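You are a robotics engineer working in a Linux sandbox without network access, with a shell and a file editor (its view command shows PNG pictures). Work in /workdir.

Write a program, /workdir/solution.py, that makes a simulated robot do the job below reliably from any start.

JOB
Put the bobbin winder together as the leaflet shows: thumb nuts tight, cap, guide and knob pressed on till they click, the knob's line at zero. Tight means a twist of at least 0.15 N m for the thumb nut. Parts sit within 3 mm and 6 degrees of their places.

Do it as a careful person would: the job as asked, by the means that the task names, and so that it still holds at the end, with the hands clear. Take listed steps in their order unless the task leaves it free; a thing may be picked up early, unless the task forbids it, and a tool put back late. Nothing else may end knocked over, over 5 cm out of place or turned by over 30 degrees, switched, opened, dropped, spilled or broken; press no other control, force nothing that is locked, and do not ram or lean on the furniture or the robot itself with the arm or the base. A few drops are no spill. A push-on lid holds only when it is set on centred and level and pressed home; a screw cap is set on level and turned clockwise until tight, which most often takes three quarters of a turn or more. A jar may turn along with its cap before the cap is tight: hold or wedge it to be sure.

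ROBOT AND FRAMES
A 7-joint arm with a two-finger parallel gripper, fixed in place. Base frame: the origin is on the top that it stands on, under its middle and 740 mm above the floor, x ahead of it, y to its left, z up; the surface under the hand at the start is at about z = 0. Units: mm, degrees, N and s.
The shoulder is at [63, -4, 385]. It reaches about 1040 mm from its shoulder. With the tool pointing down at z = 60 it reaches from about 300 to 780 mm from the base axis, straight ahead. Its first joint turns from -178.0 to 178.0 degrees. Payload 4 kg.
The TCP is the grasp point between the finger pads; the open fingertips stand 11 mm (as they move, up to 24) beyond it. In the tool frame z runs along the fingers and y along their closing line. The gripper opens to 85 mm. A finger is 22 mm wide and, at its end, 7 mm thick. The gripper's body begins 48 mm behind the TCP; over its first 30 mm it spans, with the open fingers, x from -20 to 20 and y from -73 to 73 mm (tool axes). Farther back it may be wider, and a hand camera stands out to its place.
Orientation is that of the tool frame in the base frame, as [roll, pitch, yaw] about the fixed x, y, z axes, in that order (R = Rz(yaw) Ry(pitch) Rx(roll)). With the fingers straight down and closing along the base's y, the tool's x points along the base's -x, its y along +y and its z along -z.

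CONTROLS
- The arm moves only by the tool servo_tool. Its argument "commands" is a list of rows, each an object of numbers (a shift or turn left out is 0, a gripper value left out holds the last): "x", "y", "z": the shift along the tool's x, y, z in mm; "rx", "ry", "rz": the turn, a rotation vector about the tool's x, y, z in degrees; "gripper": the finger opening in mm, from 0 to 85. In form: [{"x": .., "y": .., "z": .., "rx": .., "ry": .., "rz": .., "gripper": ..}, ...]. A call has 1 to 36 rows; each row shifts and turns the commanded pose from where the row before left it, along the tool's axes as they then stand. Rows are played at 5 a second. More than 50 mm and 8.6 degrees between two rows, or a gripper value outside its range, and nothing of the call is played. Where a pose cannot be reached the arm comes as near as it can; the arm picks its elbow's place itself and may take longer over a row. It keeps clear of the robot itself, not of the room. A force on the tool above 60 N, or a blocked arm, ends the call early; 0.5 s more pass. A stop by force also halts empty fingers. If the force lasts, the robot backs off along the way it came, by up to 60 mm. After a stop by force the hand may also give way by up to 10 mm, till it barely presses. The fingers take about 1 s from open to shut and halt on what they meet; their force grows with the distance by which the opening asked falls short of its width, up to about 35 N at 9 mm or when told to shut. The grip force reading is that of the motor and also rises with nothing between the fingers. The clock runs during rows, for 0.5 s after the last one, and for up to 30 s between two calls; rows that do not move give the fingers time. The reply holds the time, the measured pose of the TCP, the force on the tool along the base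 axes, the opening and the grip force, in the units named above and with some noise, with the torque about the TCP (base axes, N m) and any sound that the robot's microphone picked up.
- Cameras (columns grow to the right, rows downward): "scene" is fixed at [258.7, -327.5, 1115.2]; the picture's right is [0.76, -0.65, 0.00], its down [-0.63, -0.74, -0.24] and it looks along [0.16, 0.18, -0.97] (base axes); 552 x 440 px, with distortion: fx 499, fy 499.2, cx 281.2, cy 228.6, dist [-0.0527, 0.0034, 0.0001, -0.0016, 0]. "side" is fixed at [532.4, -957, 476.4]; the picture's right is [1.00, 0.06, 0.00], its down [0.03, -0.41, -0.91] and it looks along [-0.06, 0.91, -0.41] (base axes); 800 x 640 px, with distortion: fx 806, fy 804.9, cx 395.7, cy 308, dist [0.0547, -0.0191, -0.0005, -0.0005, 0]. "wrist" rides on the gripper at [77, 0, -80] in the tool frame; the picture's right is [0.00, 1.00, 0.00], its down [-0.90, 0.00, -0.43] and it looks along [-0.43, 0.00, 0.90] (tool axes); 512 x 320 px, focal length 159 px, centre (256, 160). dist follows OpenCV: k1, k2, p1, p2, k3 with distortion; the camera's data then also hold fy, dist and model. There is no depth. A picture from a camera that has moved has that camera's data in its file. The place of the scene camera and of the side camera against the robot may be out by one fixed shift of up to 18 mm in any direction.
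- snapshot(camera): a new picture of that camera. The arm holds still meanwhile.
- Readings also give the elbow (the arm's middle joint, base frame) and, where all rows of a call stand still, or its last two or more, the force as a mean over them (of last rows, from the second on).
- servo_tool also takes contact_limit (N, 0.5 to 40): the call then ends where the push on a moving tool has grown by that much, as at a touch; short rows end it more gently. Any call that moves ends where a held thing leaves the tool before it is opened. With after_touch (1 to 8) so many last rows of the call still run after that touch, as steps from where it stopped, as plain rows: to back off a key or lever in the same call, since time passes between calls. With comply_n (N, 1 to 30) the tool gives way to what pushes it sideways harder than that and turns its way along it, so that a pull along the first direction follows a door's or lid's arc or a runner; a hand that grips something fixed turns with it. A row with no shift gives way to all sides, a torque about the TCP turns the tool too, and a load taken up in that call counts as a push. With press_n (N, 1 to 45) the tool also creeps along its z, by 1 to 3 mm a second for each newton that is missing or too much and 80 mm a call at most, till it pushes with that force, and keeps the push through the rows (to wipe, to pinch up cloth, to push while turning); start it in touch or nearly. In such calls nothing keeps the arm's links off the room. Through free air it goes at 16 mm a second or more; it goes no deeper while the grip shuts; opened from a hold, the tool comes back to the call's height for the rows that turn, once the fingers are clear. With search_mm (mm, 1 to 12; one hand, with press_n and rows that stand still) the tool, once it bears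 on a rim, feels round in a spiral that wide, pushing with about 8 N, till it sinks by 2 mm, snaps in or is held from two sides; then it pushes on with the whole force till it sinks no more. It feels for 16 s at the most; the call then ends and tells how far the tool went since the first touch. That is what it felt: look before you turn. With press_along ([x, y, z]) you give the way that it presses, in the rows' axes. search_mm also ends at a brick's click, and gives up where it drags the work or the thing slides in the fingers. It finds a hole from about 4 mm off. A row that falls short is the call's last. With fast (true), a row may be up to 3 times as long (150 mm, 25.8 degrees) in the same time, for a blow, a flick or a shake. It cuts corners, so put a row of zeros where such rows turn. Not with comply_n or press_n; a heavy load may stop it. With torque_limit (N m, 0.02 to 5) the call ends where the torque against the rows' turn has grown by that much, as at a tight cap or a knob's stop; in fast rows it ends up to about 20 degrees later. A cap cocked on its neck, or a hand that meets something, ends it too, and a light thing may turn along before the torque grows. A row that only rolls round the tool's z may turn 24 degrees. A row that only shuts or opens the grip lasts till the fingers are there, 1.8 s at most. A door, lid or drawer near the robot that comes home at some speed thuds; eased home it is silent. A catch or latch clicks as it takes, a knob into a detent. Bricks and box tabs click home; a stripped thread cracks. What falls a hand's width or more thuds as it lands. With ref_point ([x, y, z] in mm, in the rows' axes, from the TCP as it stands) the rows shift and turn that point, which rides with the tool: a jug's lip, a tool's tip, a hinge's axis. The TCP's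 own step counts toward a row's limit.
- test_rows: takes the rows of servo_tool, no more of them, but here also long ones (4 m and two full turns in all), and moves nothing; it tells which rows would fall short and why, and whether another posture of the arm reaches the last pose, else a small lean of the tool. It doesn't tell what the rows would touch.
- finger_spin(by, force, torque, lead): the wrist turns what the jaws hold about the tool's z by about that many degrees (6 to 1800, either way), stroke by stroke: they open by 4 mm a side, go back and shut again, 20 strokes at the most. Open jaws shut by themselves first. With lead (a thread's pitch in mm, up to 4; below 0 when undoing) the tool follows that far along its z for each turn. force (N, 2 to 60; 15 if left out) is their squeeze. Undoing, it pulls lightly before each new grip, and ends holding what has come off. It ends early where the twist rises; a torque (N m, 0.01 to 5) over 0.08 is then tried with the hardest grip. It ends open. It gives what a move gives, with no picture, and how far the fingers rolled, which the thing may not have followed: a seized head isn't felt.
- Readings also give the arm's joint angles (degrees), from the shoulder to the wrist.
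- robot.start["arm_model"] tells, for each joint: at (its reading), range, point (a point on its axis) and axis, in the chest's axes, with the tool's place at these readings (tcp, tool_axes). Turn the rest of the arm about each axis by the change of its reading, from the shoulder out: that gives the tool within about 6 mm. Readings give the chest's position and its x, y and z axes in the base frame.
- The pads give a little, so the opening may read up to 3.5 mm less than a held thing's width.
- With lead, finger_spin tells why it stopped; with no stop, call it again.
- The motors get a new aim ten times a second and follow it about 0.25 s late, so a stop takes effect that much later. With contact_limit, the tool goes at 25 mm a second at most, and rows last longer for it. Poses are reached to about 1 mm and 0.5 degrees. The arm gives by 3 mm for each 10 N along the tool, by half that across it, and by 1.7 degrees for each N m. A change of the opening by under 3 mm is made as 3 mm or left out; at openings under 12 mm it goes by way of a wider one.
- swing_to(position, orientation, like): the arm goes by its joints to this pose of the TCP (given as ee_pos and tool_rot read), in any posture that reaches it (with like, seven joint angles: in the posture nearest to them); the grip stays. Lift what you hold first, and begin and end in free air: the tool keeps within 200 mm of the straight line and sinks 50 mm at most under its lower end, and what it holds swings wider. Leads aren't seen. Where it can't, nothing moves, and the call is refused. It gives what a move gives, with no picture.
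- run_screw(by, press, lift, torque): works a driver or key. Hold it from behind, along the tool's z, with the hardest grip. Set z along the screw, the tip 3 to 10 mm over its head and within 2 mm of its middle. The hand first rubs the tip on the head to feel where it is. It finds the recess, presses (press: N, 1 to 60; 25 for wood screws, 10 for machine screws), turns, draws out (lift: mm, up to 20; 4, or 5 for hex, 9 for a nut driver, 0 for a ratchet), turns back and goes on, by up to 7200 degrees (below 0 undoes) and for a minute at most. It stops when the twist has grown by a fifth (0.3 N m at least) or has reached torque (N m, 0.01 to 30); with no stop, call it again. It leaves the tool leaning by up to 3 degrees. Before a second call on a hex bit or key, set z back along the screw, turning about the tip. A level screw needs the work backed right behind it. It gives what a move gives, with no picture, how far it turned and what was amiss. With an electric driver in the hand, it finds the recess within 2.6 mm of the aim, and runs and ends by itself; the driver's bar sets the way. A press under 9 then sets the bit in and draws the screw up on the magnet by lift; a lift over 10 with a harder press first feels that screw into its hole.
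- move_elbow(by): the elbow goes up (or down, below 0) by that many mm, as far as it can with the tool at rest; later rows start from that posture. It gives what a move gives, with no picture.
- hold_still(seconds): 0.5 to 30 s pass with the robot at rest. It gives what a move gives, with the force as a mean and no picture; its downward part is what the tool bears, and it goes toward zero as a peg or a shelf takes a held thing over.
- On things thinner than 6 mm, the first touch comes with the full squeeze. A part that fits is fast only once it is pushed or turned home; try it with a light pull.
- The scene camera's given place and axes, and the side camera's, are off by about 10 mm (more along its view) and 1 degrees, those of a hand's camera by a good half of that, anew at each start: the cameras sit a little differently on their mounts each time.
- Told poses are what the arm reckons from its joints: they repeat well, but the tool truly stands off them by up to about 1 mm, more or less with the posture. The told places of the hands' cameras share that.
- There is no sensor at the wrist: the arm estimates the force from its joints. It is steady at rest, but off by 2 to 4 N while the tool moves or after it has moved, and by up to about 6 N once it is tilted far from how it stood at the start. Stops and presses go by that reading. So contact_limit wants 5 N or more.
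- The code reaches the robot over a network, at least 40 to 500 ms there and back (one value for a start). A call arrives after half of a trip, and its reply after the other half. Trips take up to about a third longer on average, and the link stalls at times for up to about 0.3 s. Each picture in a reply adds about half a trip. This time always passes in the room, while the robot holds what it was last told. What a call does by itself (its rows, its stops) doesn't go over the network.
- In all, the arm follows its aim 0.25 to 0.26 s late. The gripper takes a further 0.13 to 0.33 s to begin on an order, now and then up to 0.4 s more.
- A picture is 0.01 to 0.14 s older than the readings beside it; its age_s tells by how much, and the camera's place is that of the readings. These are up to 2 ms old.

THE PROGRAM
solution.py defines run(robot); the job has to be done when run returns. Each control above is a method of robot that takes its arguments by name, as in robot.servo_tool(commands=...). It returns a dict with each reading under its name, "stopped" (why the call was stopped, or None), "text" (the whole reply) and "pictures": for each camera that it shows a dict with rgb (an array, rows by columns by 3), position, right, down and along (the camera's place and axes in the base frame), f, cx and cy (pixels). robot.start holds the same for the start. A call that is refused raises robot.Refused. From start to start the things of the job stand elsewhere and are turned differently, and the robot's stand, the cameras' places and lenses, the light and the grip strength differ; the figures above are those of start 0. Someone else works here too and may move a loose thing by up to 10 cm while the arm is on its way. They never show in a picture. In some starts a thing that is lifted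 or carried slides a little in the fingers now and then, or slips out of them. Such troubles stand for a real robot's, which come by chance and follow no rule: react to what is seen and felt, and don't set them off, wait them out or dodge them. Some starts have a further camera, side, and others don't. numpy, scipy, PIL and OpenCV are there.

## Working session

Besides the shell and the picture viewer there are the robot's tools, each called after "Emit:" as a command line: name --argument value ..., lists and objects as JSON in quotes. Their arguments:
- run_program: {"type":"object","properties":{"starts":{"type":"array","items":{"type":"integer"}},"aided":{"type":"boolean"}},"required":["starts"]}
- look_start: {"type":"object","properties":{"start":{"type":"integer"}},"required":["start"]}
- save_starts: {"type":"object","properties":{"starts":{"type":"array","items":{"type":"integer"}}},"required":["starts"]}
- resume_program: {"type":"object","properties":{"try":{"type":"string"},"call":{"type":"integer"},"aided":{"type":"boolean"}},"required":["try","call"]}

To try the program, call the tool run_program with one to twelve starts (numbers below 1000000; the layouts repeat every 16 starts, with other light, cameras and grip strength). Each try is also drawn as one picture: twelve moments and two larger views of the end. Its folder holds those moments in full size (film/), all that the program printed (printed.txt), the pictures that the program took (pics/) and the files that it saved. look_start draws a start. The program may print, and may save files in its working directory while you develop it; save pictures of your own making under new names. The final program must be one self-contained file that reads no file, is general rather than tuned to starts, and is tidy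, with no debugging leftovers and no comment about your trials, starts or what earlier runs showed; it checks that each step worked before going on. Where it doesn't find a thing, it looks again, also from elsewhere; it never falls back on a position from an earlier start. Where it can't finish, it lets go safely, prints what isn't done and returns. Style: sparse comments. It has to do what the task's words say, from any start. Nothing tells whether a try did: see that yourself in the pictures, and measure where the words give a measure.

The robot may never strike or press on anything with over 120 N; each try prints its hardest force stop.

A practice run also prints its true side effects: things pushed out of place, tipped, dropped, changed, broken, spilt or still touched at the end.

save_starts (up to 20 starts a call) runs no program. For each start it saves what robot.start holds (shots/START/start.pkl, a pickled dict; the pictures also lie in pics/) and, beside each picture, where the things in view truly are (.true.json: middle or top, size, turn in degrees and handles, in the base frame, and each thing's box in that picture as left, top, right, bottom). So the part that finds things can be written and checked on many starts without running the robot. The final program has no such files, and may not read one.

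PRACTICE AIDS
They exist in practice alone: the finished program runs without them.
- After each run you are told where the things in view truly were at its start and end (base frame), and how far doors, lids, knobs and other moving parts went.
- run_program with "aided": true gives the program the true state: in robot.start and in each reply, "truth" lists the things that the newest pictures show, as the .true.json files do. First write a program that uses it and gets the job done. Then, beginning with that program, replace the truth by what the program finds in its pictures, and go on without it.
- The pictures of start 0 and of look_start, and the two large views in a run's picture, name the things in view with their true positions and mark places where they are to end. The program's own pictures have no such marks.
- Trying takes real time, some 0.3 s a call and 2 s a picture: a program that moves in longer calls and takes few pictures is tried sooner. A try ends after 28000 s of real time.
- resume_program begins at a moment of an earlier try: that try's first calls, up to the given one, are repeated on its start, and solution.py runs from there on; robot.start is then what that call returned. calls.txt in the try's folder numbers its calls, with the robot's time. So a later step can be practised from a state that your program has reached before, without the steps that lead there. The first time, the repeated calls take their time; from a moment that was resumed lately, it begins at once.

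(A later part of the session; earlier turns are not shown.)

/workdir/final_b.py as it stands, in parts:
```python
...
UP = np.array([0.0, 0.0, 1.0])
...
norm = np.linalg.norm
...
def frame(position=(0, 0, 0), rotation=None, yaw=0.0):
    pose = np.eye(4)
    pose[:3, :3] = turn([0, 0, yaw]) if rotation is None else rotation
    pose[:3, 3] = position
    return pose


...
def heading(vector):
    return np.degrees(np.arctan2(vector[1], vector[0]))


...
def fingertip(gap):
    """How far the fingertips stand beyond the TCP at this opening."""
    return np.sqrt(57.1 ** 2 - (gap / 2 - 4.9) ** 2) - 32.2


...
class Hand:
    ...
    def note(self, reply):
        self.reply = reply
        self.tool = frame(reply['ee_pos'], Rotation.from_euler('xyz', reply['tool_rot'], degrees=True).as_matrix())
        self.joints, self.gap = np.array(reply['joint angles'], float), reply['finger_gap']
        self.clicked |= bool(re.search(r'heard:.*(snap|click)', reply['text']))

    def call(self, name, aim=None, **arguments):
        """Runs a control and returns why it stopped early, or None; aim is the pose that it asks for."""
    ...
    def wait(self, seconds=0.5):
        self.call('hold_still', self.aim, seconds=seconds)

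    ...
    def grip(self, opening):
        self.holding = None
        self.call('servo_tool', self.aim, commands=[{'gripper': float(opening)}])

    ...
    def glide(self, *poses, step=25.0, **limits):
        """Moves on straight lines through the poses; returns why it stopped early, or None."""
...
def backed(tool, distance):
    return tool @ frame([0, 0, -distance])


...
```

```bash
cd /workdir; sed -n 335,545p runs/057_start255/calls.txt | awk '{printf "%s:%s:%s ", $1,$2,substr($4,1,6)} END{print ""}'; ls runs/057_start255/pics | sed -n 1,6p; ls runs/057_start255/pics | wc -l; cat runs/057_start255/pics/$(ls runs/057_start255/pics | grep wrist.json | sed -n 30p); cat tail_dev.py; cat ck.py
```

```text
335:558.8:snapsh 336:560.3:swing_ 337:561.5:hold_s 338:561.6:snapsh 339:564.1:swing_ 340:565.3:hold_s 341:565.5:snapsh 342:568.2:swing_ 343:570.6:swing_ 344:571.9:hold_s 345:572.0:snapsh 346:573.5:servo_ 347:576.5:swing_ 348:579.1:swing_ 349:580.3:hold_s 350:580.5:snapsh 351:584.5:servo_ 352:585.7:hold_s 353:585.9:snapsh 354:587.3:servo_ 355:588.8:servo_ 356:631.4:finger 357:632.7:servo_ 358:634.4:servo_ 359:635.6:hold_s 360:635.8:snapsh 361:640.8:swing_ 362:645.7:swing_ 363:646.9:hold_s 364:647.1:snapsh 365:649.8:swing_ 366:651.0:hold_s 367:651.1:snapsh 368:653.6:swing_ 369:654.8:hold_s 370:655.0:snapsh 371:656.2:servo_ 372:660.0:swing_ 373:663.6:swing_ 374:664.8:hold_s 375:664.9:snapsh 376:669.0:servo_ 377:670.2:hold_s 378:670.4:snapsh 379:671.9:servo_ 380:673.4:servo_ 381:749.2:finger 382:750.8:finger 383:752.2:servo_ 384:753.1:servo_ 385:754.3:hold_s 386:754.5:snapsh 387:758.3:swing_ 388:759.5:hold_s 389:759.6:snapsh 390:762.3:swing_ 391:763.5:hold_s 392:763.7:snapsh 393:766.2:swing_ 394:767.4:hold_s 395:767.5:snapsh 396:768.8:servo_ 397:771.3:swing_ 398:773.9:swing_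 399:775.0:hold_s 400:775.2:snapsh 401:779.0:servo_ 402:780.2:hold_s 403:780.4:snapsh 404:781.8:servo_ 405:783.4:servo_ 406:846.1:finger 407:847.7:finger 408:849.0:servo_ 409:850.6:servo_ 410:851.8:hold_s 411:852.0:snapsh 412:859.3:swing_ 413:860.4:hold_s 414:860.6:snapsh 415:863.4:swing_ 416:864.6:hold_s 417:864.8:snapsh 418:867.3:swing_ 419:868.5:hold_s 420:868.7:snapsh 421:870.0:servo_ 422:874.0:swing_ 423:878.0:swing_ 424:879.2:hold_s 425:879.4:snapsh 426:883.4:servo_ 427:884.6:hold_s 428:884.8:snapsh 429:886.2:servo_ 430:887.7:servo_ 431:962.3:finger 432:963.6:finger 433:964.9:servo_ 434:965.8:servo_ 435:967.0:hold_s 436:967.2:snapsh 437:970.6:swing_ 438:972.1:swing_ 439:973.3:hold_s 440:973.5:snapsh 441:976.2:swing_ 442:977.4:hold_s 443:977.6:snapsh 444:980.3:swing_ 445:981.4:hold_s 446:981.6:snapsh 447:982.9:servo_ 448:985.7:swing_ 449:988.4:swing_ 450:989.6:hold_s 451:989.8:snapsh 452:993.6:servo_ 453:994.8:hold_s 454:995.0:snapsh 455:996.6:servo_ 456:998.0:servo_ 457:1050.9:finger 458:1052.2:servo_ 459:1053.9:servo_ 460:1055.1:hold_s 461:1055.2:snapsh 462:1060.3:swing_ 463:1065.2:swing_ 464:1066.4:hold_s 465:1066.6:snapsh 466:1069.3:swing_ 467:1070.5:hold_s 468:1070.6:snapsh 469:1073.2:swing_ 470:1074.3:hold_s 471:1074.5:snapsh 472:1075.8:servo_ 473:1078.6:swing_ 474:1081.3:swing_ 475:1082.5:hold_s 476:1082.7:snapsh 477:1086.5:servo_ 478:1087.7:hold_s 479:1088.0:snapsh 480:1089.5:servo_ 481:1091.0:servo_ 482:1158.7:finger 483:1223.5:finger 484:1225.1:finger 485:1226.4:servo_ 486:1228.1:servo_ 487:1229.3:hold_s 488:1229.5:snapsh 489:1234.8:swing_ 490:1239.6:swing_ 491:1240.7:hold_s 492:1240.9:snapsh 493:1243.7:swing_ 494:1244.9:hold_s 495:1245.1:snapsh 496:1247.6:swing_ 497:1248.8:hold_s 498:1249.0:snapsh 499:1250.3:servo_ 500:1253.1:swing_ 501:1255.8:swing_ 502:1257.0:hold_s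 503:1257.2:snapsh 504:1261.0:servo_ 505:1262.2:hold_s 506:1262.4:snapsh 507:1263.8:servo_ 508:1265.3:servo_ 509:1325.4:finger 510:1327.0:finger 511:1328.2:servo_ 512:1330.1:servo_ 513:1331.3:hold_s 514:1331.5:snapsh 515:1335.9:swing_ 516:1340.0:swing_ 517:1341.2:hold_s 518:1341.4:snapsh 519:1344.2:swing_ 520:1345.4:hold_s 521:1345.6:snapsh 522:1348.1:swing_ 523:1349.3:hold_s 524:1349.5:snapsh 525:1350.8:servo_ 526:1353.2:swing_ 527:1355.7:swing_ 528:1356.9:hold_s 529:1357.0:snapsh 530:1361.2:servo_ 531:1362.4:hold_s 532:1362.5:snapsh 533:1364.0:servo_ 534:1365.5:servo_ 535:1411.7:finger 536:1413.1:servo_ 537:1414.8:servo_ 538:1416.0:hold_s 539:1416.2:snapsh 540:1418.3:servo_ 541:1422.6:swing_ 542:1426.6:swing_ 543:1427.8:hold_s 544:1428.0:snapsh 545:1432.0:servo_ 
000_scene.json
000_scene.png
000_side.json
000_side.png
000_wrist.json
000_wrist.png
502
{"position": [308.3, -368.6, 138.6], "right": [-0.8482, -0.5298, 0.0073], "down": [-0.2977, 0.4879, 0.8205], "along": [-0.4383, 0.6937, -0.5716], "f": 159.1, "cx": 256.0, "cy": 160.0, "age_s": 0.039}

import pickle,os,glob,time,traceback
np.set_printoptions(precision=2,suppress=True,linewidth=200)
AIM_ERROR=0.0; RESUME_T=None
DROP_P=0.0; DROP_KINDS=None; SKIP=True; DICE=np.random.default_rng(); DROPPED=set()
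def maybe_drop(hand,joints):
    if not hand.holding or not JOB: return
    n=len(STEPS)-len(JOB[0].bench.steps); kind=STEPS[n].kind
    if n in DROPPED or DROP_KINDS and kind.name not in DROP_KINDS or DICE.random()>DROP_P: return
    DROPPED.add(n); q=hand.joints+(joints-hand.joints)*DICE.uniform(0.02,0.8); hand.swing(q)
    way=hand.arm.forward(joints[None])[0][0][:3,3]-hand.tool[:3,3]; way=way/norm(way)*min(12,norm(way)/5)
    rows=rows_through([shifted(hand.tool,way*i) for i in range(5)]); rows[0]['gripper']=float(min(85,hand.gap+8))
    print('   DROP',kind.name,'from',hand.holding.pose[:3,3].round()); hand.holding=None
    hand.call('servo_tool',commands=rows); raise Lost('dropped on purpose')
LOG=[]; JOB=[]; CALLS=open('trace.txt','w')
def trace(hand,name,a):
    r=hand.reply; extra={k:v for k,v in a.items() if k not in('commands','position','orientation','like')}
    head=[l for l in r['text'].splitlines() if not l.startswith(('time:','ee_pos','tool_rot','contact_force','moment','finger_gap','gripper_force','joint angles','elbow','chest','joints allow','mean force','stopped'))]
    print(r['time'],name,len(a.get('commands',[])),extra,r['ee_pos'],'F',r['contact_force'],'M',r['moment'],'gap',r['finger_gap'],r['gripper_force'],str(r['stopped'])[:90],head,np.round(hand.joints).astype(int).tolist() if name=='swing_to' else '',file=CALLS,flush=True)
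NAMES=dict(base='tension base',washer='felt washer',disc='tension disc',spring='tension spring',nut='thumb nut',collar='drive collar',bobbin='empty bobbin',lever='stop lever',pad='felt pad',holder='cone holder',cone='quilting thread cone',mast='square mast',bar='eyelet bar',cap='cap',guide='guide',knob='knob')
def truth_of(job,kind,pose):
    th=LOG[-1]['truth'] or []
    if isinstance(th,dict): th=th.get('things',[])
    c=apply(pose,kind.shape.middle); L=[t for t in th if NAMES[kind.name] in t['name'] and 'centre' in t and norm(np.subtract(t['centre'],c))<30]
    if not L: return ''
    t=min(L,key=lambda t:norm(np.subtract(t['centre'],c)))
    return f"T{(job.hand.tool[:3,:3].T@np.subtract(t['centre'],c)).round(1)} tilt {t['tilt']}/{lean_of(pose):.0f}"
def keep(hand,reply):
    j=JOB[0]; picture=reply['pictures']['wrist']
    LOG.append(dict(truth=reply.get('truth'),taken=None if j.grasp is None else j.grasp.taken,picture=picture,tool=hand.tool,gap=hand.gap,time=hand.reply['time'],step=len(STEPS)-len(j.bench.steps),hold=None if j.grasp is None else j.grasp.hold))
def state_of(job):
    b=job.bench
    return dict(start=job.start0,time=job.hand.reply['time'],mount=job.hand.mount,camera=job.hand.camera,joints=job.hand.joints,tool=job.hand.tool,wood=job.hand.wood,home=job.scout.home,outline=b.outline,housing=b.housing,leaflet=b.leaflet,rack=b.rack,
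      parts=[({k.name:v for k,v in p.options.items()},p.on,p.kind.name,b.fast) for p in b.parts],mounted=[(k.name,p) for k,p in b.mounted],done=len(STEPS)-len(b.steps))
def checkpoint(job):
    job.hand.wait(); s=state_of(job); pickle.dump(s,open(f"state_{s['time']:07.1f}.pkl",'wb'))
def restore(robot):
    t=RESUME_T or robot.start['time']; folder=open('/workdir/resume.txt').read().strip()
    f=min(glob.glob(f'/workdir/runs/{folder}/state_*.pkl'),key=lambda f:abs(float(f[-11:-4])-t)); s=pickle.load(open(f,'rb')); print('resume',f,t)
    class R: start=s['start']
    job=Job(R); h,b=job.hand,job.bench; h.robot=robot; h.note(robot.start); h.aim=h.tool; h.mount=s['mount']; h.view.pose=h.view.told@h.mount; job.start0=s['start']
    fill(job,s); return job
def fill(job,s):
    b=job.bench; b.outline,b.housing,b.leaflet,b.rack=s['outline'],s['housing'],s['leaflet'],s['rack']
    for o,r,n,fast in s['parts']:
        p=Part({KINDS[k]:v for k,v in o.items()},r); p.kind=KINDS[n]; b.fast=b.fast or fast; b.parts.append(p)
    b.mounted=[(KINDS[k],p) for k,p in s['mounted']]; b.steps=STEPS[s['done']:]; b.surveyed=True
def run(robot):
    if robot.start['time']>0: job=restore(robot)
    else: job=Job(robot); job.start0=dict(robot.start)
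    JOB.append(job); keep(job.hand,job.start0)
    import builtins; out=open('log.txt','w'); quiet=builtins.print
    def both(*a,**k):
        if 'file' in k: return quiet(*a,**k)
        quiet(*a,file=out,flush=True)
        if not str(a[0]).startswith('   ') and (not LOUD or 0): pass
    LOUD=False; globals()['print']=both
    while job.bench.steps:
        try: job.assemble()
        except Trouble as e:
            s=job.bench.steps[0]; print('END',e); quiet('END',s.kind.name,e)
            if not SKIP or not job.bench.surveyed: break
            job.retire(); n=len(STEPS)-len(job.bench.steps)
            b=job.bench
            while b.steps and np.allclose(b.steps[0].seat[:2,3],s.seat[:2,3]):
                p=b.share_out()[0]; b.steps.pop(0)
                if p: b.parts.remove(p); b.mounted.append((p.kind,inv(b.housing)@p.pose))
        except Exception: print(traceback.format_exc()); quiet(traceback.format_exc()[-600:]); break
    job.retire()
    quiet('left',len(job.bench.steps),'cpu',round(time.process_time()))
    pickle.dump((LOG,state_of(job)),open('views.pkl','wb'))
DRAG_P=0.0; DRAGGED=set()
_reach=Job.reach_for
def reach_for(self,step):
    n=len(self.bench.steps); c=self.bench.candidates()
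    if c and c[0].on=='nothing' and n in {len(STEPS)-d for d in DROPPED} and n not in DRAGGED and DICE.random()<DRAG_P:
        DRAGGED.add(n); part=c[0]; self.bench.settle(part,self.scout.close_views(part,3))
        if part in self.bench.parts: print('   DRAGTEST',part.kind.name,part.centre.round(),lean_of(part.pose).round()); self.draw_out(part)
    return _reach(self,step)
Job.reach_for=reach_for
"""ck.py RUN t: call number of the checkpoint nearest t"""
import sys,glob,re
run,t=sys.argv[1],float(sys.argv[2])
T=min((float(f[-11:-4]) for f in glob.glob(f'/workdir/runs/{run}/state_*.pkl')),key=lambda a:abs(a-t))
open('/workdir/resume.txt','w').write(run)
L=[l for l in open(f'/workdir/runs/{run}/calls.txt') if 'hold_still' in l]
f=lambda l:float(re.search(r'(\d+\.?\d*) s',l)[1])
print(T,min(L,key=lambda l:abs(f(l)-T)).strip()[:80])
```

View /workdir/runs/057_start255/film.png

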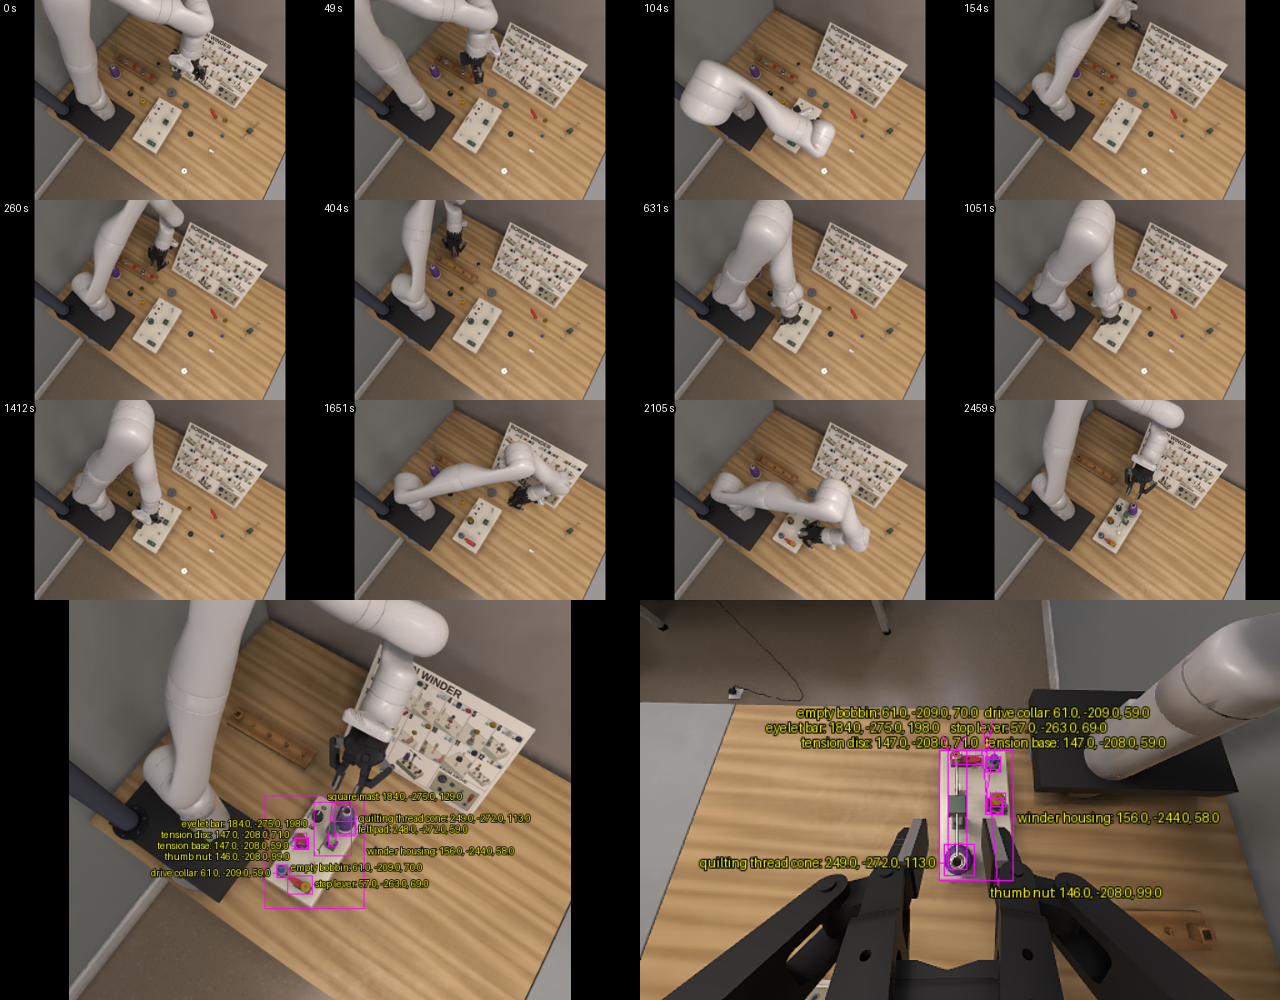

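```bash
cd /workdir && cat > x_spin.py <<'E'
def run(robot):
    s=robot.start
    print(s['ee_pos'],s['tool_rot'],s['joint angles'],s['finger_gap'])
    print(s['arm_model']['range'] if 'arm_model' in s else '')
    for _ in range(2):
        r=robot.finger_spin(by=900,force=15,torque=0.25,lead=1.0)
        print(r['text'])
E
cp x_spin.py solution.py
```

```text
(no output)
```

Emit:
resume_program --try "057_start255" --call 355 --aided false

```text
start 255: the program ran to its end; ended at 723 s after 2 calls; force stops 0; side effects: none; picture: runs/058_start255/film.png
truly, at the start (base frame, mm): winder housing middle [156.0, -243.0, 58.0], turned -178.0 degrees; tension base middle [340.0, -305.0, 5.0], turned 85.0 degrees; felt washer middle [368.0, 62.0, 26.0], turned -89.0 degrees; tension disc middle [368.0, 122.0, 26.0], turned -89.0 degrees; tension disc middle [369.0, 2.0, 26.0], turned -89.0 degrees; felt washer middle [370.0, -58.0, 26.0], turned -89.0 degrees; tension spring middle [466.0, -38.0, 8.0], turned 87.0 degrees; stop lever middle [382.0, -455.0, 5.0], turned 59.0 degrees; drive collar middle [216.0, -409.0, 5.0], turned 28.0 degrees; empty bobbin middle [40.0, -479.0, 6.0], turned 52.0 degrees; felt pad middle [360.0, -200.0, 5.0], turned 115.0 degrees; cone holder middle [219.0, -103.0, 21.0], turned -27.0 degrees; quilting thread cone middle [277.0, 130.0, 50.0], turned -93.0 degrees; square mast middle [367.0, 172.0, 89.0], turned -89.0 degrees; eyelet bar middle [401.0, -663.0, 14.0], turned -18.0 degrees; thumb nut middle [285.0, -49.0, 7.0], turned 88.0 degrees
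truly, at the end (base frame, mm): winder housing middle [156.0, -243.0, 58.0], turned -178.0 degrees; tension base middle [147.0, -208.0, 59.0], turned 58.0 degrees; felt washer middle [146.0, -208.0, 74.0], turned -178.0 degrees; tension disc middle [147.0, -208.0, 71.0], turned -118.0 degrees; tension disc middle [147.0, -208.0, 68.0], turned -157.0 degrees; felt washer middle [147.0, -208.0, 65.0], turned -148.0 degrees; tension spring middle [146.0, -208.0, 84.0], turned -2.0 degrees; stop lever middle [382.0, -455.0, 5.0], turned 59.0 degrees; drive collar middle [216.0, -409.0, 5.0], turned 28.0 degrees; empty bobbin middle [40.0, -479.0, 6.0], turned 52.0 degrees; felt pad middle [360.0, -200.0, 5.0], turned 115.0 degrees; cone holder middle [219.0, -103.0, 21.0], turned -27.0 degrees; quilting thread cone middle [277.0, 130.0, 50.0], turned -93.0 degrees; square mast middle [367.0, 172.0, 89.0], turned -89.0 degrees; eyelet bar middle [401.0, -663.0, 14.0], turned -18.0 degrees; thumb nut middle [146.0, -208.0, 103.0], turned 1.0 degrees
[146.6, -209.0, 125.9] [179.9, 1.9, -74.9] [-90.2, 34.3, -29.9, 144.4, 67.4, 17.4, -77.1] 23.9
[[-175.0, 175.0], [-126.0, 126.0], [-175.0, 175.0], [2.0, 145.0], [-175.0, 175.0], [-117.0, 117.0], [-175.0, 175.0]]
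time: 659.4
ee_pos: [146.0, -209.6, 125.6]
tool_rot: [-179.0, -2.4, 70.4]
contact_force: [1.0, -0.5, -0.3]
mean force: [0.96, -0.39, -0.25]
moment: [0.17, 0.13, 0.06]
finger_gap: 36.7
gripper_force: 0.1
joint angles: [-60.0, 30.5, 12.2, 145.1, -43.0, 10.2, -176.2]
elbow: [163.0, -189.0, 747.0]
chest position: [-0.1, 0.2, 384.8]
chest axes: [[1.0, 0.0, 0.0], [0.0, 1.0, 0.0], [0.0, 0.0, 1.0]]
fingers rolled: 393.0
strokes: 6
time: 722.6
ee_pos: [145.9, -208.8, 124.7]
tool_rot: [-178.7, -2.6, 56.0]
contact_force: [0.4, -0.2, -0.3]
mean force: [0.36, -0.01, -0.35]
moment: [0.1, -0.07, 0.07]
finger_gap: 38.0
gripper_force: 0.0
joint angles: [-55.2, 31.2, 19.4, 145.4, -56.4, 13.4, -175.9]
elbow: [181.1, -184.0, 742.9]
chest position: [-0.1, 0.2, 384.8]
chest axes: [[1.0, 0.0, 0.0], [0.0, 1.0, 0.0], [0.0, 0.0, 1.0]]
fingers rolled: 364.0
strokes: 6
```

Emit:
resume_program --try "057_start255" --call 534 --aided false

```text
start 255: the program ran to its end; ended at 1470 s after 2 calls; force stops 0; side effects: bw nut0 is still touched; picture: runs/059_start255/film.png
truly, at the start (base frame, mm): winder housing middle [156.0, -243.0, 58.0], turned -178.0 degrees; tension base middle [340.0, -305.0, 5.0], turned 85.0 degrees; felt washer middle [368.0, 62.0, 26.0], turned -89.0 degrees; tension disc middle [368.0, 122.0, 26.0], turned -89.0 degrees; tension disc middle [369.0, 2.0, 26.0], turned -89.0 degrees; felt washer middle [370.0, -58.0, 26.0], turned -89.0 degrees; tension spring middle [466.0, -38.0, 8.0], turned 87.0 degrees; stop lever middle [382.0, -455.0, 5.0], turned 59.0 degrees; drive collar middle [216.0, -409.0, 5.0], turned 28.0 degrees; empty bobbin middle [40.0, -479.0, 6.0], turned 52.0 degrees; felt pad middle [360.0, -200.0, 5.0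], turned 115.0 degrees; cone holder middle [219.0, -103.0, 21.0], turned -27.0 degrees; quilting thread cone middle [277.0, 130.0, 50.0], turned -93.0 degrees; square mast middle [367.0, 172.0, 89.0], turned -89.0 degrees; eyelet bar middle [401.0, -663.0, 14.0], turned -18.0 degrees; thumb nut middle [285.0, -49.0, 7.0], turned 88.0 degrees
truly, at the end (base frame, mm): winder housing middle [156.0, -243.0, 58.0], turned -178.0 degrees; tension base middle [147.0, -208.0, 59.0], turned 58.0 degrees; felt washer middle [146.0, -208.0, 74.0], turned -178.0 degrees; tension disc middle [147.0, -208.0, 71.0], turned -118.0 degrees; tension disc middle [147.0, -208.0, 68.0], turned -158.0 degrees; tension spring middle [146.0, -208.0, 84.0], turned -2.0 degrees; stop lever middle [382.0, -455.0, 5.0], turned 59.0 degrees; drive collar middle [216.0, -409.0, 5.0], turned 28.0 degrees; empty bobbin middle [40.0, -479.0, 6.0], turned 52.0 degrees; felt pad middle [360.0, -200.0, 5.0], turned 115.0 degrees; cone holder middle [219.0, -103.0, 21.0], turned -27.0 degrees; quilting thread cone middle [277.0, 130.0, 50.0], turned -93.0 degrees; square mast middle [367.0, 172.0, 89.0], turned -89.0 degrees; eyelet bar middle [401.0, -663.0, 14.0], turned -18.0 degrees; thumb nut middle [146.0, -208.0, 99.0], turned -11.0 degrees; thumb nut middle [334.0, -331.0, 7.0], turned 73.0 degrees
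[147.9, -208.1, 120.3] [179.8, 3.7, -15.2] [-87.5, 36.7, -32.7, 144.2, 74.4, 22.5, -29.1] 24.5
[[-175.0, 175.0], [-126.0, 126.0], [-175.0, 175.0], [2.0, 145.0], [-175.0, 175.0], [-117.0, 117.0], [-175.0, 175.0]]
time: 1428.7
ee_pos: [147.5, -209.6, 122.5]
tool_rot: [-176.7, -1.2, 90.4]
contact_force: [-0.1, -1.3, 0.2]
mean force: [-0.19, -1.3, 0.2]
moment: [0.19, -0.1, 0.2]
finger_gap: 36.7
gripper_force: 0.1
joint angles: [-54.9, 31.3, 12.6, 145.1, -30.7, 7.8, -173.2]
elbow: [182.0, -183.0, 744.0]
chest position: [-0.1, 0.2, 384.8]
chest axes: [[1.0, 0.0, 0.0], [0.0, 1.0, 0.0], [0.0, 0.0, 1.0]]
fingers rolled: 402.0
strokes: 7
stopped: the twist at the wrist rose to the torque asked for
time: 1469.9
ee_pos: [146.3, -209.8, 123.5]
tool_rot: [-176.4, 0.4, 57.3]
contact_force: [0.3, -0.4, 0.5]
moment: [0.24, 0.06, 0.1]
finger_gap: 24.8
gripper_force: 21.8
joint angles: [-43.4, 33.0, 29.1, 145.2, -58.6, 15.2, -176.0]
elbow: [223.9, -164.0, 736.1]
chest position: [-0.1, 0.2, 384.8]
chest axes: [[1.0, 0.0, 0.0], [0.0, 1.0, 0.0], [0.0, 0.0, 1.0]]
fingers rolled: 33.0
strokes: 6
stopped: the arm has no room for the strokes
```

```bash
cd /workdir && cp final_b.py solution.py && for d in runs/0[3-5]*_start*; do n=$(grep -c finger_spin $d/calls.txt); s=${d##*start}; if [ $n -gt 6 ] || [ $((s%16)) -eq 15 ]; then echo -n "${d#runs/}(L$((s%16))):$n "; fi; done; echo; for d in runs/0[4-5]*_start*; do s=${d##*start}; if [ $((s%16)) -eq 15 ] && [ -f $d/trace.txt ]; then echo $d; grep -B3 finger_spin $d/trace.txt | grep finger_spin | cut -c1-260 | head -4; fi; done; ls shots | tr '\n' ' '
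```

```text
030_start114(L2):7 031_start114(L2):7 032_start114(L2):7 036_start127(L15):15 036_start131(L3):7 041_start134(L6):7 041_start138(L10):7 042_start143(L15):14 046_start154(L10):7 046_start159(L15):13 049_start175(L15):13 050_start191(L15):16 050_start207(L15):11 050_start223(L15):13 052_start182(L6):7 053_start239(L15):14 056_start246(L6):7 057_start255(L15):17 058_start255(L15):2 059_start255(L15):15 
runs/042_start143
665.7 finger_spin 0 {'by': 900, 'force': 15, 'torque': 0.25, 'lead': 1.0} [145.8, -211.1, 125.8] F [0.3, 0.0, 0.0] M [-0.03, 0.01, -0.13] gap 24.4 29.9 the arm has no room for the strokes ['fingers rolled: 208.0', 'strokes: 7'] 
784.6 finger_spin 0 {'by': 900, 'force': 15, 'torque': 0.25, 'lead': 1.0} [147.3, -209.1, 123.7] F [0.6, -0.2, -0.9] M [0.09, 0.13, -0.11] gap 37.2 0.1 None ['fingers rolled: 310.0', 'strokes: 3'] 
786.4 finger_spin 0 {'by': 900, 'force': 15, 'torque': 0.25, 'lead': 1.0} [147.3, -209.1, 123.8] F [0.6, -0.3, -0.8] M [0.06, 0.15, -0.11] gap 24.4 30.1 the wrist has no room to roll ['fingers rolled: 0.0', 'strokes: 0'] 
896.7 finger_spin 0 {'by': 900, 'force': 15, 'torque': 0.25, 'lead': 1.0} [146.4, -209.1, 122.7] F [0.5, -0.3, -0.4] M [0.02, 0.01, -0.09] gap 37.2 0.0 None ['fingers rolled: 487.0', 'strokes: 7'] 
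runs/046_start159
564.1 finger_spin 0 {'by': 900, 'force': 15, 'torque': 0.25, 'lead': 1.0} [146.3, -208.2, 125.2] F [0.3, -0.4, 2.1] M [-0.09, 0.11, 0.23] gap 37.2 0.0 None ['fingers rolled: 310.0', 'strokes: 3'] 
565.6 finger_spin 0 {'by': 900, 'force': 15, 'torque': 0.25, 'lead': 1.0} [146.3, -208.2, 125.2] F [0.4, -0.3, 2.2] M [-0.09, 0.11, 0.23] gap 24.4 34.9 the wrist has no room to roll ['fingers rolled: 0.0', 'strokes: 0'] 
660.7 finger_spin 0 {'by': 900, 'force': 15, 'torque': 0.25, 'lead': 1.0} [146.3, -208.5, 123.8] F [0.8, 1.4, -1.3] M [-0.22, 0.04, 0.02] gap 37.2 0.0 None ['fingers rolled: 567.0', 'strokes: 7'] 
662.1 finger_spin 0 {'by': 900, 'force': 15, 'torque': 0.25, 'lead': 1.0} [146.3, -208.5, 123.9] F [1.0, 1.1, -1.2] M [-0.19, 0.06, 0.01] gap 24.4 34.5 the wrist has no room to roll ['fingers rolled: 0.0', 'strokes: 0'] 
runs/050_start191
589.8 finger_spin 0 {'by': 900, 'force': 15, 'torque': 0.25, 'lead': 1.0} [145.7, -209.6, 125.7] F [-0.6, 0.1, -0.4] M [0.0, -0.06, 0.08] gap 37.5 0.1 None ['fingers rolled: 196.0', 'strokes: 7'] 
619.7 finger_spin 0 {'by': 900, 'force': 15, 'torque': 0.25, 'lead': 1.0} [145.7, -209.6, 125.7] F [-0.5, 0.0, -0.4] M [0.0, -0.06, 0.09] gap 24.3 26.1 the arm has no room for the strokes ['fingers rolled: 2.0', 'strokes: 5'] 
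735.6 finger_spin 0 {'by': 900, 'force': 15, 'torque': 0.25, 'lead': 1.0} [145.7, -207.8, 124.9] F [-0.1, -0.6, -1.0] M [0.16, 0.25, -0.02] gap 37.5 0.1 None ['fingers rolled: 310.0', 'strokes: 3'] 
737.2 finger_spin 0 {'by': 900, 'force': 15, 'torque': 0.25, 'lead': 1.0} [145.7, -207.8, 125.0] F [0.0, -0.4, -1.1] M [0.12, 0.25, -0.04] gap 24.0 26.6 the wrist has no room to roll ['fingers rolled: 0.0', 'strokes: 0'] 
runs/050_start207
561.0 finger_spin 0 {'by': 900, 'force': 15, 'torque': 0.25, 'lead': 1.0} [145.9, -207.9, 125.5] F [-0.9, -0.9, 2.4] M [0.04, -0.13, -0.03] gap 37.6 0.1 None ['fingers rolled: 310.0', 'strokes: 3'] 
562.5 finger_spin 0 {'by': 900, 'force': 15, 'torque': 0.25, 'lead': 1.0} [145.9, -207.9, 125.6] F [-0.8, -0.5, 2.5] M [0.0, -0.11, -0.03] gap 24.8 26.9 the wrist has no room to roll ['fingers rolled: 0.0', 'strokes: 0'] 
639.6 finger_spin 0 {'by': 900, 'force': 15, 'torque': 0.25, 'lead': 1.0} [146.4, -208.7, 124.7] F [-0.2, -2.1, 1.9] M [0.34, -0.04, -0.03] gap 24.8 26.7 the arm has no room for the strokes ['fingers rolled: 175.0', 'strokes: 7'] 
743.2 finger_spin 0 {'by': 900, 'force': 15, 'torque': 0.25, 'lead': 1.0} [146.7, -209.6, 125.0] F [0.3, -1.1, 0.5] M [0.25, 0.23, -0.05] gap 37.6 0.0 None ['fingers rolled: 418.0', 'strokes: 8'] 
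runs/050_start223
611.1 finger_spin 0 {'by': 900, 'force': 15, 'torque': 0.25, 'lead': 1.0} [146.3, -209.6, 125.4] F [-0.2, -1.5, -1.2] M [0.11, 0.03, 0.02] gap 24.8 43.0 the arm has no room for the strokes ['fingers rolled: 189.0', 'strokes: 7'] 
728.6 finger_spin 0 {'by': 900, 'force': 15, 'torque': 0.25, 'lead': 1.0} [146.2, -208.5, 125.0] F [1.4, -1.2, -0.9] M [0.26, 0.22, 0.09] gap 37.4 0.0 None ['fingers rolled: 310.0', 'strokes: 3'] 
730.3 finger_spin 0 {'by': 900, 'force': 15, 'torque': 0.25, 'lead': 1.0} [146.2, -208.5, 125.0] F [1.4, -1.0, -0.8] M [0.24, 0.21, 0.07] gap 24.8 42.6 the wrist has no room to roll ['fingers rolled: 0.0', 'strokes: 0'] 
834.7 finger_spin 0 {'by': 900, 'force': 15, 'torque': 0.25, 'lead': 1.0} [146.5, -211.0, 124.8] F [-0.1, -1.3, -0.2] M [0.29, 0.01, 0.02] gap 36.4 0.1 None ['fingers rolled: 509.0', 'strokes: 7'] 
runs/053_start239
616.2 finger_spin 0 {'by': 900, 'force': 15, 'torque': 0.25, 'lead': 1.0} [146.6, -208.5, 124.7] F [0.2, -2.3, -1.4] M [0.3, 0.12, -0.07] gap 36.3 0.1 None ['fingers rolled: 310.0', 'strokes: 3'] 
617.4 finger_spin 0 {'by': 900, 'force': 15, 'torque': 0.25, 'lead': 1.0} [146.6, -208.4, 124.7] F [0.4, -2.2, -0.8] M [0.32, 0.09, -0.07] gap 24.4 34.7 the wrist has no room to roll ['fingers rolled: 0.0', 'strokes: 0'] 
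691.6 finger_spin 0 {'by': 900, 'force': 15, 'torque': 0.25, 'lead': 1.0} [146.1, -209.1, 123.9] F [0.5, -3.2, 0.3] M [0.42, 0.1, -0.02] gap 24.9 35.0 the arm has no room for the strokes ['fingers rolled: 186.0', 'strokes: 7'] 
809.9 finger_spin 0 {'by': 900, 'force': 15, 'torque': 0.25, 'lead': 1.0} [146.7, -208.1, 123.1] F [-1.1, -0.7, 1.4] M [-0.01, -0.12, -0.05] gap 37.2 0.1 None ['fingers rolled: 310.0', 'strokes: 3'] 
0 1 10 1000 11 12 13 14 15 16 17 18 19 2 20 21 22 23 24 25 26 27 28 29 3 30 31 32 39 4 5 55 6 7 8 9 
```

```bash
cd /workdir && cat > x_tight.py <<'E'

def nut_of(robot):
    t=robot.snapshot(camera='wrist')['truth']; t=t.get('things',t) if isinstance(t,dict) else t
    return [(x['centre'],x.get('turn',x.get('yaw',None)),x.get('tilt')) for x in t if 'nut' in x['name'] and x['centre'][2]>60] or [x for x in t if 'nut' in x['name']]
class H2(Hand):
    def __init__(self,robot):
        self.robot=robot; self.holding=None; self.clicked=False; self.note(robot.start); self.aim=self.tool
def run(robot):
    h=H2(robot); head=np.array([146.3,-208.2,101.0])
    t=robot.snapshot(camera='wrist')['truth']; print([x for x in (t.get('things',t) if isinstance(t,dict) else t) if 'nut' in x['name']])
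    h.glide(h.tool@frame(yaw=-60),step=5)
    out=np.array([86.,-208,0]); out/=norm(out)
    z=h.tool[:3,2]; want=-UP*np.cos(np.radians(7))-out*np.sin(np.radians(7))
    R=Rotation.align_vectors([want],[z])[0].as_matrix()@h.tool[:3,:3]
    h.glide(backed(frame(head,R),fingertip(24.5)-6),step=2); print(h.joints,nut_of(robot))
    h.grip(0); h.wait(1); m0=np.array(h.reply['moment']); print('gap',h.gap,m0,nut_of(robot))
    for i in range(8):
        robot.servo_tool(commands=[{'rz':1.5}]); h.wait(0.6)
        m=(np.array(h.reply['moment'])-m0); print(i,round(heading(h.tool[:,0]),1),'twist',round(float(m@h.tool[:3,2]),3),nut_of(robot))
        if abs(m@h.tool[:3,2])>0.3: break
    h.grip(45)
E
cat final_b.py x_tight.py > solution.py
```

```text
(no output)
```

Emit:
resume_program --try "057_start255" --call 535 --aided true

```text
start 255: the program ran to its end; ended at 1442 s after 32 calls; force stops 0; side effects: none; picture: runs/060_start255/film.png
truly, at the start (base frame, mm): winder housing middle [156.0, -243.0, 58.0], turned -178.0 degrees; tension base middle [340.0, -305.0, 5.0], turned 85.0 degrees; felt washer middle [368.0, 62.0, 26.0], turned -89.0 degrees; tension disc middle [368.0, 122.0, 26.0], turned -89.0 degrees; tension disc middle [369.0, 2.0, 26.0], turned -89.0 degrees; felt washer middle [370.0, -58.0, 26.0], turned -89.0 degrees; tension spring middle [466.0, -38.0, 8.0], turned 87.0 degrees; stop lever middle [382.0, -455.0, 5.0], turned 59.0 degrees; drive collar middle [216.0, -409.0, 5.0], turned 28.0 degrees; empty bobbin middle [40.0, -479.0, 6.0], turned 52.0 degrees; felt pad middle [360.0, -200.0, 5.0], turned 115.0 degrees; cone holder middle [219.0, -103.0, 21.0], turned -27.0 degrees; quilting thread cone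 middle [277.0, 130.0, 50.0], turned -93.0 degrees; square mast middle [367.0, 172.0, 89.0], turned -89.0 degrees; eyelet bar middle [401.0, -663.0, 14.0], turned -18.0 degrees; thumb nut middle [285.0, -49.0, 7.0], turned 88.0 degrees
truly, at the end (base frame, mm): winder housing middle [156.0, -243.0, 58.0], turned -178.0 degrees; tension base middle [147.0, -208.0, 59.0], turned 58.0 degrees; felt washer middle [146.0, -208.0, 74.0], turned -178.0 degrees; tension disc middle [147.0, -208.0, 71.0], turned -118.0 degrees; tension disc middle [147.0, -208.0, 68.0], turned -158.0 degrees; tension spring middle [146.0, -208.0, 84.0], turned -2.0 degrees; stop lever middle [382.0, -455.0, 5.0], turned 59.0 degrees; drive collar middle [216.0, -409.0, 5.0], turned 28.0 degrees; empty bobbin middle [40.0, -479.0, 6.0], turned 52.0 degrees; felt pad middle [360.0, -200.0, 5.0], turned 115.0 degrees; cone holder middle [219.0, -103.0, 21.0], turned -27.0 degrees; quilting thread cone middle [277.0, 130.0, 50.0], turned -93.0 degrees; square mast middle [367.0, 172.0, 89.0], turned -89.0 degrees; eyelet bar middle [401.0, -663.0, 14.0], turned -18.0 degrees; thumb nut middle [146.0, -208.0, 99.0], turned -12.0 degrees; thumb nut middle [334.0, -331.0, 7.0], turned 73.0 degrees
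[{'name': 'thumb nut', 'centre': [146.0, -208.0, 99.0], 'size': [25.0, 25.0, 14.0], 'yaw': -10.0, 'tilt': 0, 'foot_top_z': [92.0, 106.0]}, {'name': 'thumb nut', 'centre': [334.0, -331.0, 7.0], 'size': [25.0, 25.0, 14.0], 'yaw': 73.0, 'tilt': 180, 'foot_top_z': [0.0, 14.0]}]
[-85.2  35.4 -23.2 139.8  42.9  19.  -96.2] [([146.0, -208.0, 99.0], -10.0, 0)]
gap 25.2 [0.13 0.04 0.24] [([146.0, -208.0, 99.0], -10.0, 0)]
0 -120.7 twist -0.086 [([146.0, -208.0, 99.0], -10.0, 0)]
1 -122.2 twist -0.057 [([146.0, -208.0, 99.0], -10.0, 0)]
2 -123.6 twist 0.02 [([146.0, -208.0, 99.0], -11.0, 0)]
3 -125.1 twist 0.033 [([146.0, -208.0, 99.0], -11.0, 0)]
4 -126.6 twist 0.099 [([146.0, -208.0, 99.0], -11.0, 0)]
5 -128.1 twist -0.023 [([146.0, -208.0, 99.0], -11.0, 0)]
6 -129.6 twist 0.022 [([146.0, -208.0, 99.0], -11.0, 0)]
7 -131.1 twist -0.005 [([146.0, -208.0, 99.0], -12.0, 0)]
```

```bash
cd /workdir && cat x_twist.py | head -40; python - <<'E'
s=open('/workdir/x_tight.py').read()
i=s.index("    h.grip(0)")
s=s[:i]+'''    for tq in (0.15,0.25,0.25,0.35):
        h.grip(0); st=h.call('finger_spin',by=120,force=15,torque=tq,lead=1.0)
        print(tq,st,h.reply.get('fingers rolled'),h.reply.get('strokes'),h.joints,nut_of(robot))
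        h.glide(backed(frame(head,R),fingertip(24.5)-6),step=2)
'''
open('/workdir/x_tight2.py','w').write(s)
E
cat final_b.py x_tight2.py > solution.py
```

```text
_take=Job.take
TW=[12,-12]
def take(self,part,pick):
    if part.kind.name=='mast' and TW:
        a=TW.pop(0); planned=part.pose
        part.options[part.kind]=0.8,planned@frame(yaw=a); pick=pick.carried(part.pose@inv(planned))
        print('   TWIST',a)
    return _take(self,part,pick)
Job.take=take
```

Emit:
resume_program --try "057_start255" --call 535 --aided true

```text
start 255: the program ran to its end; ended at 1479 s after 20 calls; force stops 0; side effects: none; picture: runs/061_start255/film.png
truly, at the start (base frame, mm): winder housing middle [156.0, -243.0, 58.0], turned -178.0 degrees; tension base middle [340.0, -305.0, 5.0], turned 85.0 degrees; felt washer middle [368.0, 62.0, 26.0], turned -89.0 degrees; tension disc middle [368.0, 122.0, 26.0], turned -89.0 degrees; tension disc middle [369.0, 2.0, 26.0], turned -89.0 degrees; felt washer middle [370.0, -58.0, 26.0], turned -89.0 degrees; tension spring middle [466.0, -38.0, 8.0], turned 87.0 degrees; stop lever middle [382.0, -455.0, 5.0], turned 59.0 degrees; drive collar middle [216.0, -409.0, 5.0], turned 28.0 degrees; empty bobbin middle [40.0, -479.0, 6.0], turned 52.0 degrees; felt pad middle [360.0, -200.0, 5.0], turned 115.0 degrees; cone holder middle [219.0, -103.0, 21.0], turned -27.0 degrees; quilting thread cone middle [277.0, 130.0, 50.0], turned -93.0 degrees; square mast middle [367.0, 172.0, 89.0], turned -89.0 degrees; eyelet bar middle [401.0, -663.0, 14.0], turned -18.0 degrees; thumb nut middle [285.0, -49.0, 7.0], turned 88.0 degrees
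truly, at the end (base frame, mm): winder housing middle [156.0, -243.0, 58.0], turned -178.0 degrees; tension base middle [147.0, -208.0, 59.0], turned 58.0 degrees; felt washer middle [146.0, -208.0, 74.0], turned -179.0 degrees; tension disc middle [147.0, -208.0, 71.0], turned -118.0 degrees; tension disc middle [147.0, -208.0, 68.0], turned -158.0 degrees; tension spring middle [146.0, -208.0, 84.0], turned -3.0 degrees; stop lever middle [382.0, -455.0, 5.0], turned 59.0 degrees; drive collar middle [216.0, -409.0, 5.0], turned 28.0 degrees; empty bobbin middle [40.0, -479.0, 6.0], turned 52.0 degrees; felt pad middle [360.0, -200.0, 5.0], turned 115.0 degrees; cone holder middle [219.0, -103.0, 21.0], turned -27.0 degrees; quilting thread cone middle [277.0, 130.0, 50.0], turned -93.0 degrees; square mast middle [367.0, 172.0, 89.0], turned -89.0 degrees; eyelet bar middle [401.0, -663.0, 14.0], turned -18.0 degrees; thumb nut middle [146.0, -208.0, 99.0], turned -13.0 degrees; thumb nut middle [334.0, -331.0, 7.0], turned 73.0 degrees
[{'name': 'thumb nut', 'centre': [146.0, -208.0, 99.0], 'size': [25.0, 25.0, 14.0], 'yaw': -10.0, 'tilt': 0, 'foot_top_z': [92.0, 106.0]}, {'name': 'thumb nut', 'centre': [334.0, -331.0, 7.0], 'size': [25.0, 25.0, 14.0], 'yaw': 73.0, 'tilt': 180, 'foot_top_z': [0.0, 14.0]}]
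[-85.2  35.4 -23.2 139.8  42.9  19.  -96.2] [([146.0, -208.0, 99.0], -10.0, 0)]
0.15 the twist at the wrist rose to the torque asked for 0.0 2 [-85.7  35.3 -22.8 139.9  41.4  18.3 -94.1] [([146.0, -208.0, 99.0], -10.0, 0)]
0.25 None 120.0 2 [ -46.8   34.5   28.1  141.5  -47.3   20.6 -121.3] [([146.0, -208.0, 99.0], -11.0, 0)]
0.25 None 120.0 2 [ -35.4   38.8   45.   141.6  -59.1   30.  -107.3] [([146.0, -208.0, 99.0], -12.0, 0)]
0.35 None 120.0 2 [ -31.5   41.1   50.8  141.5  -61.6   34.  -103.8] [([146.0, -208.0, 99.0], -13.0, 0)]
```

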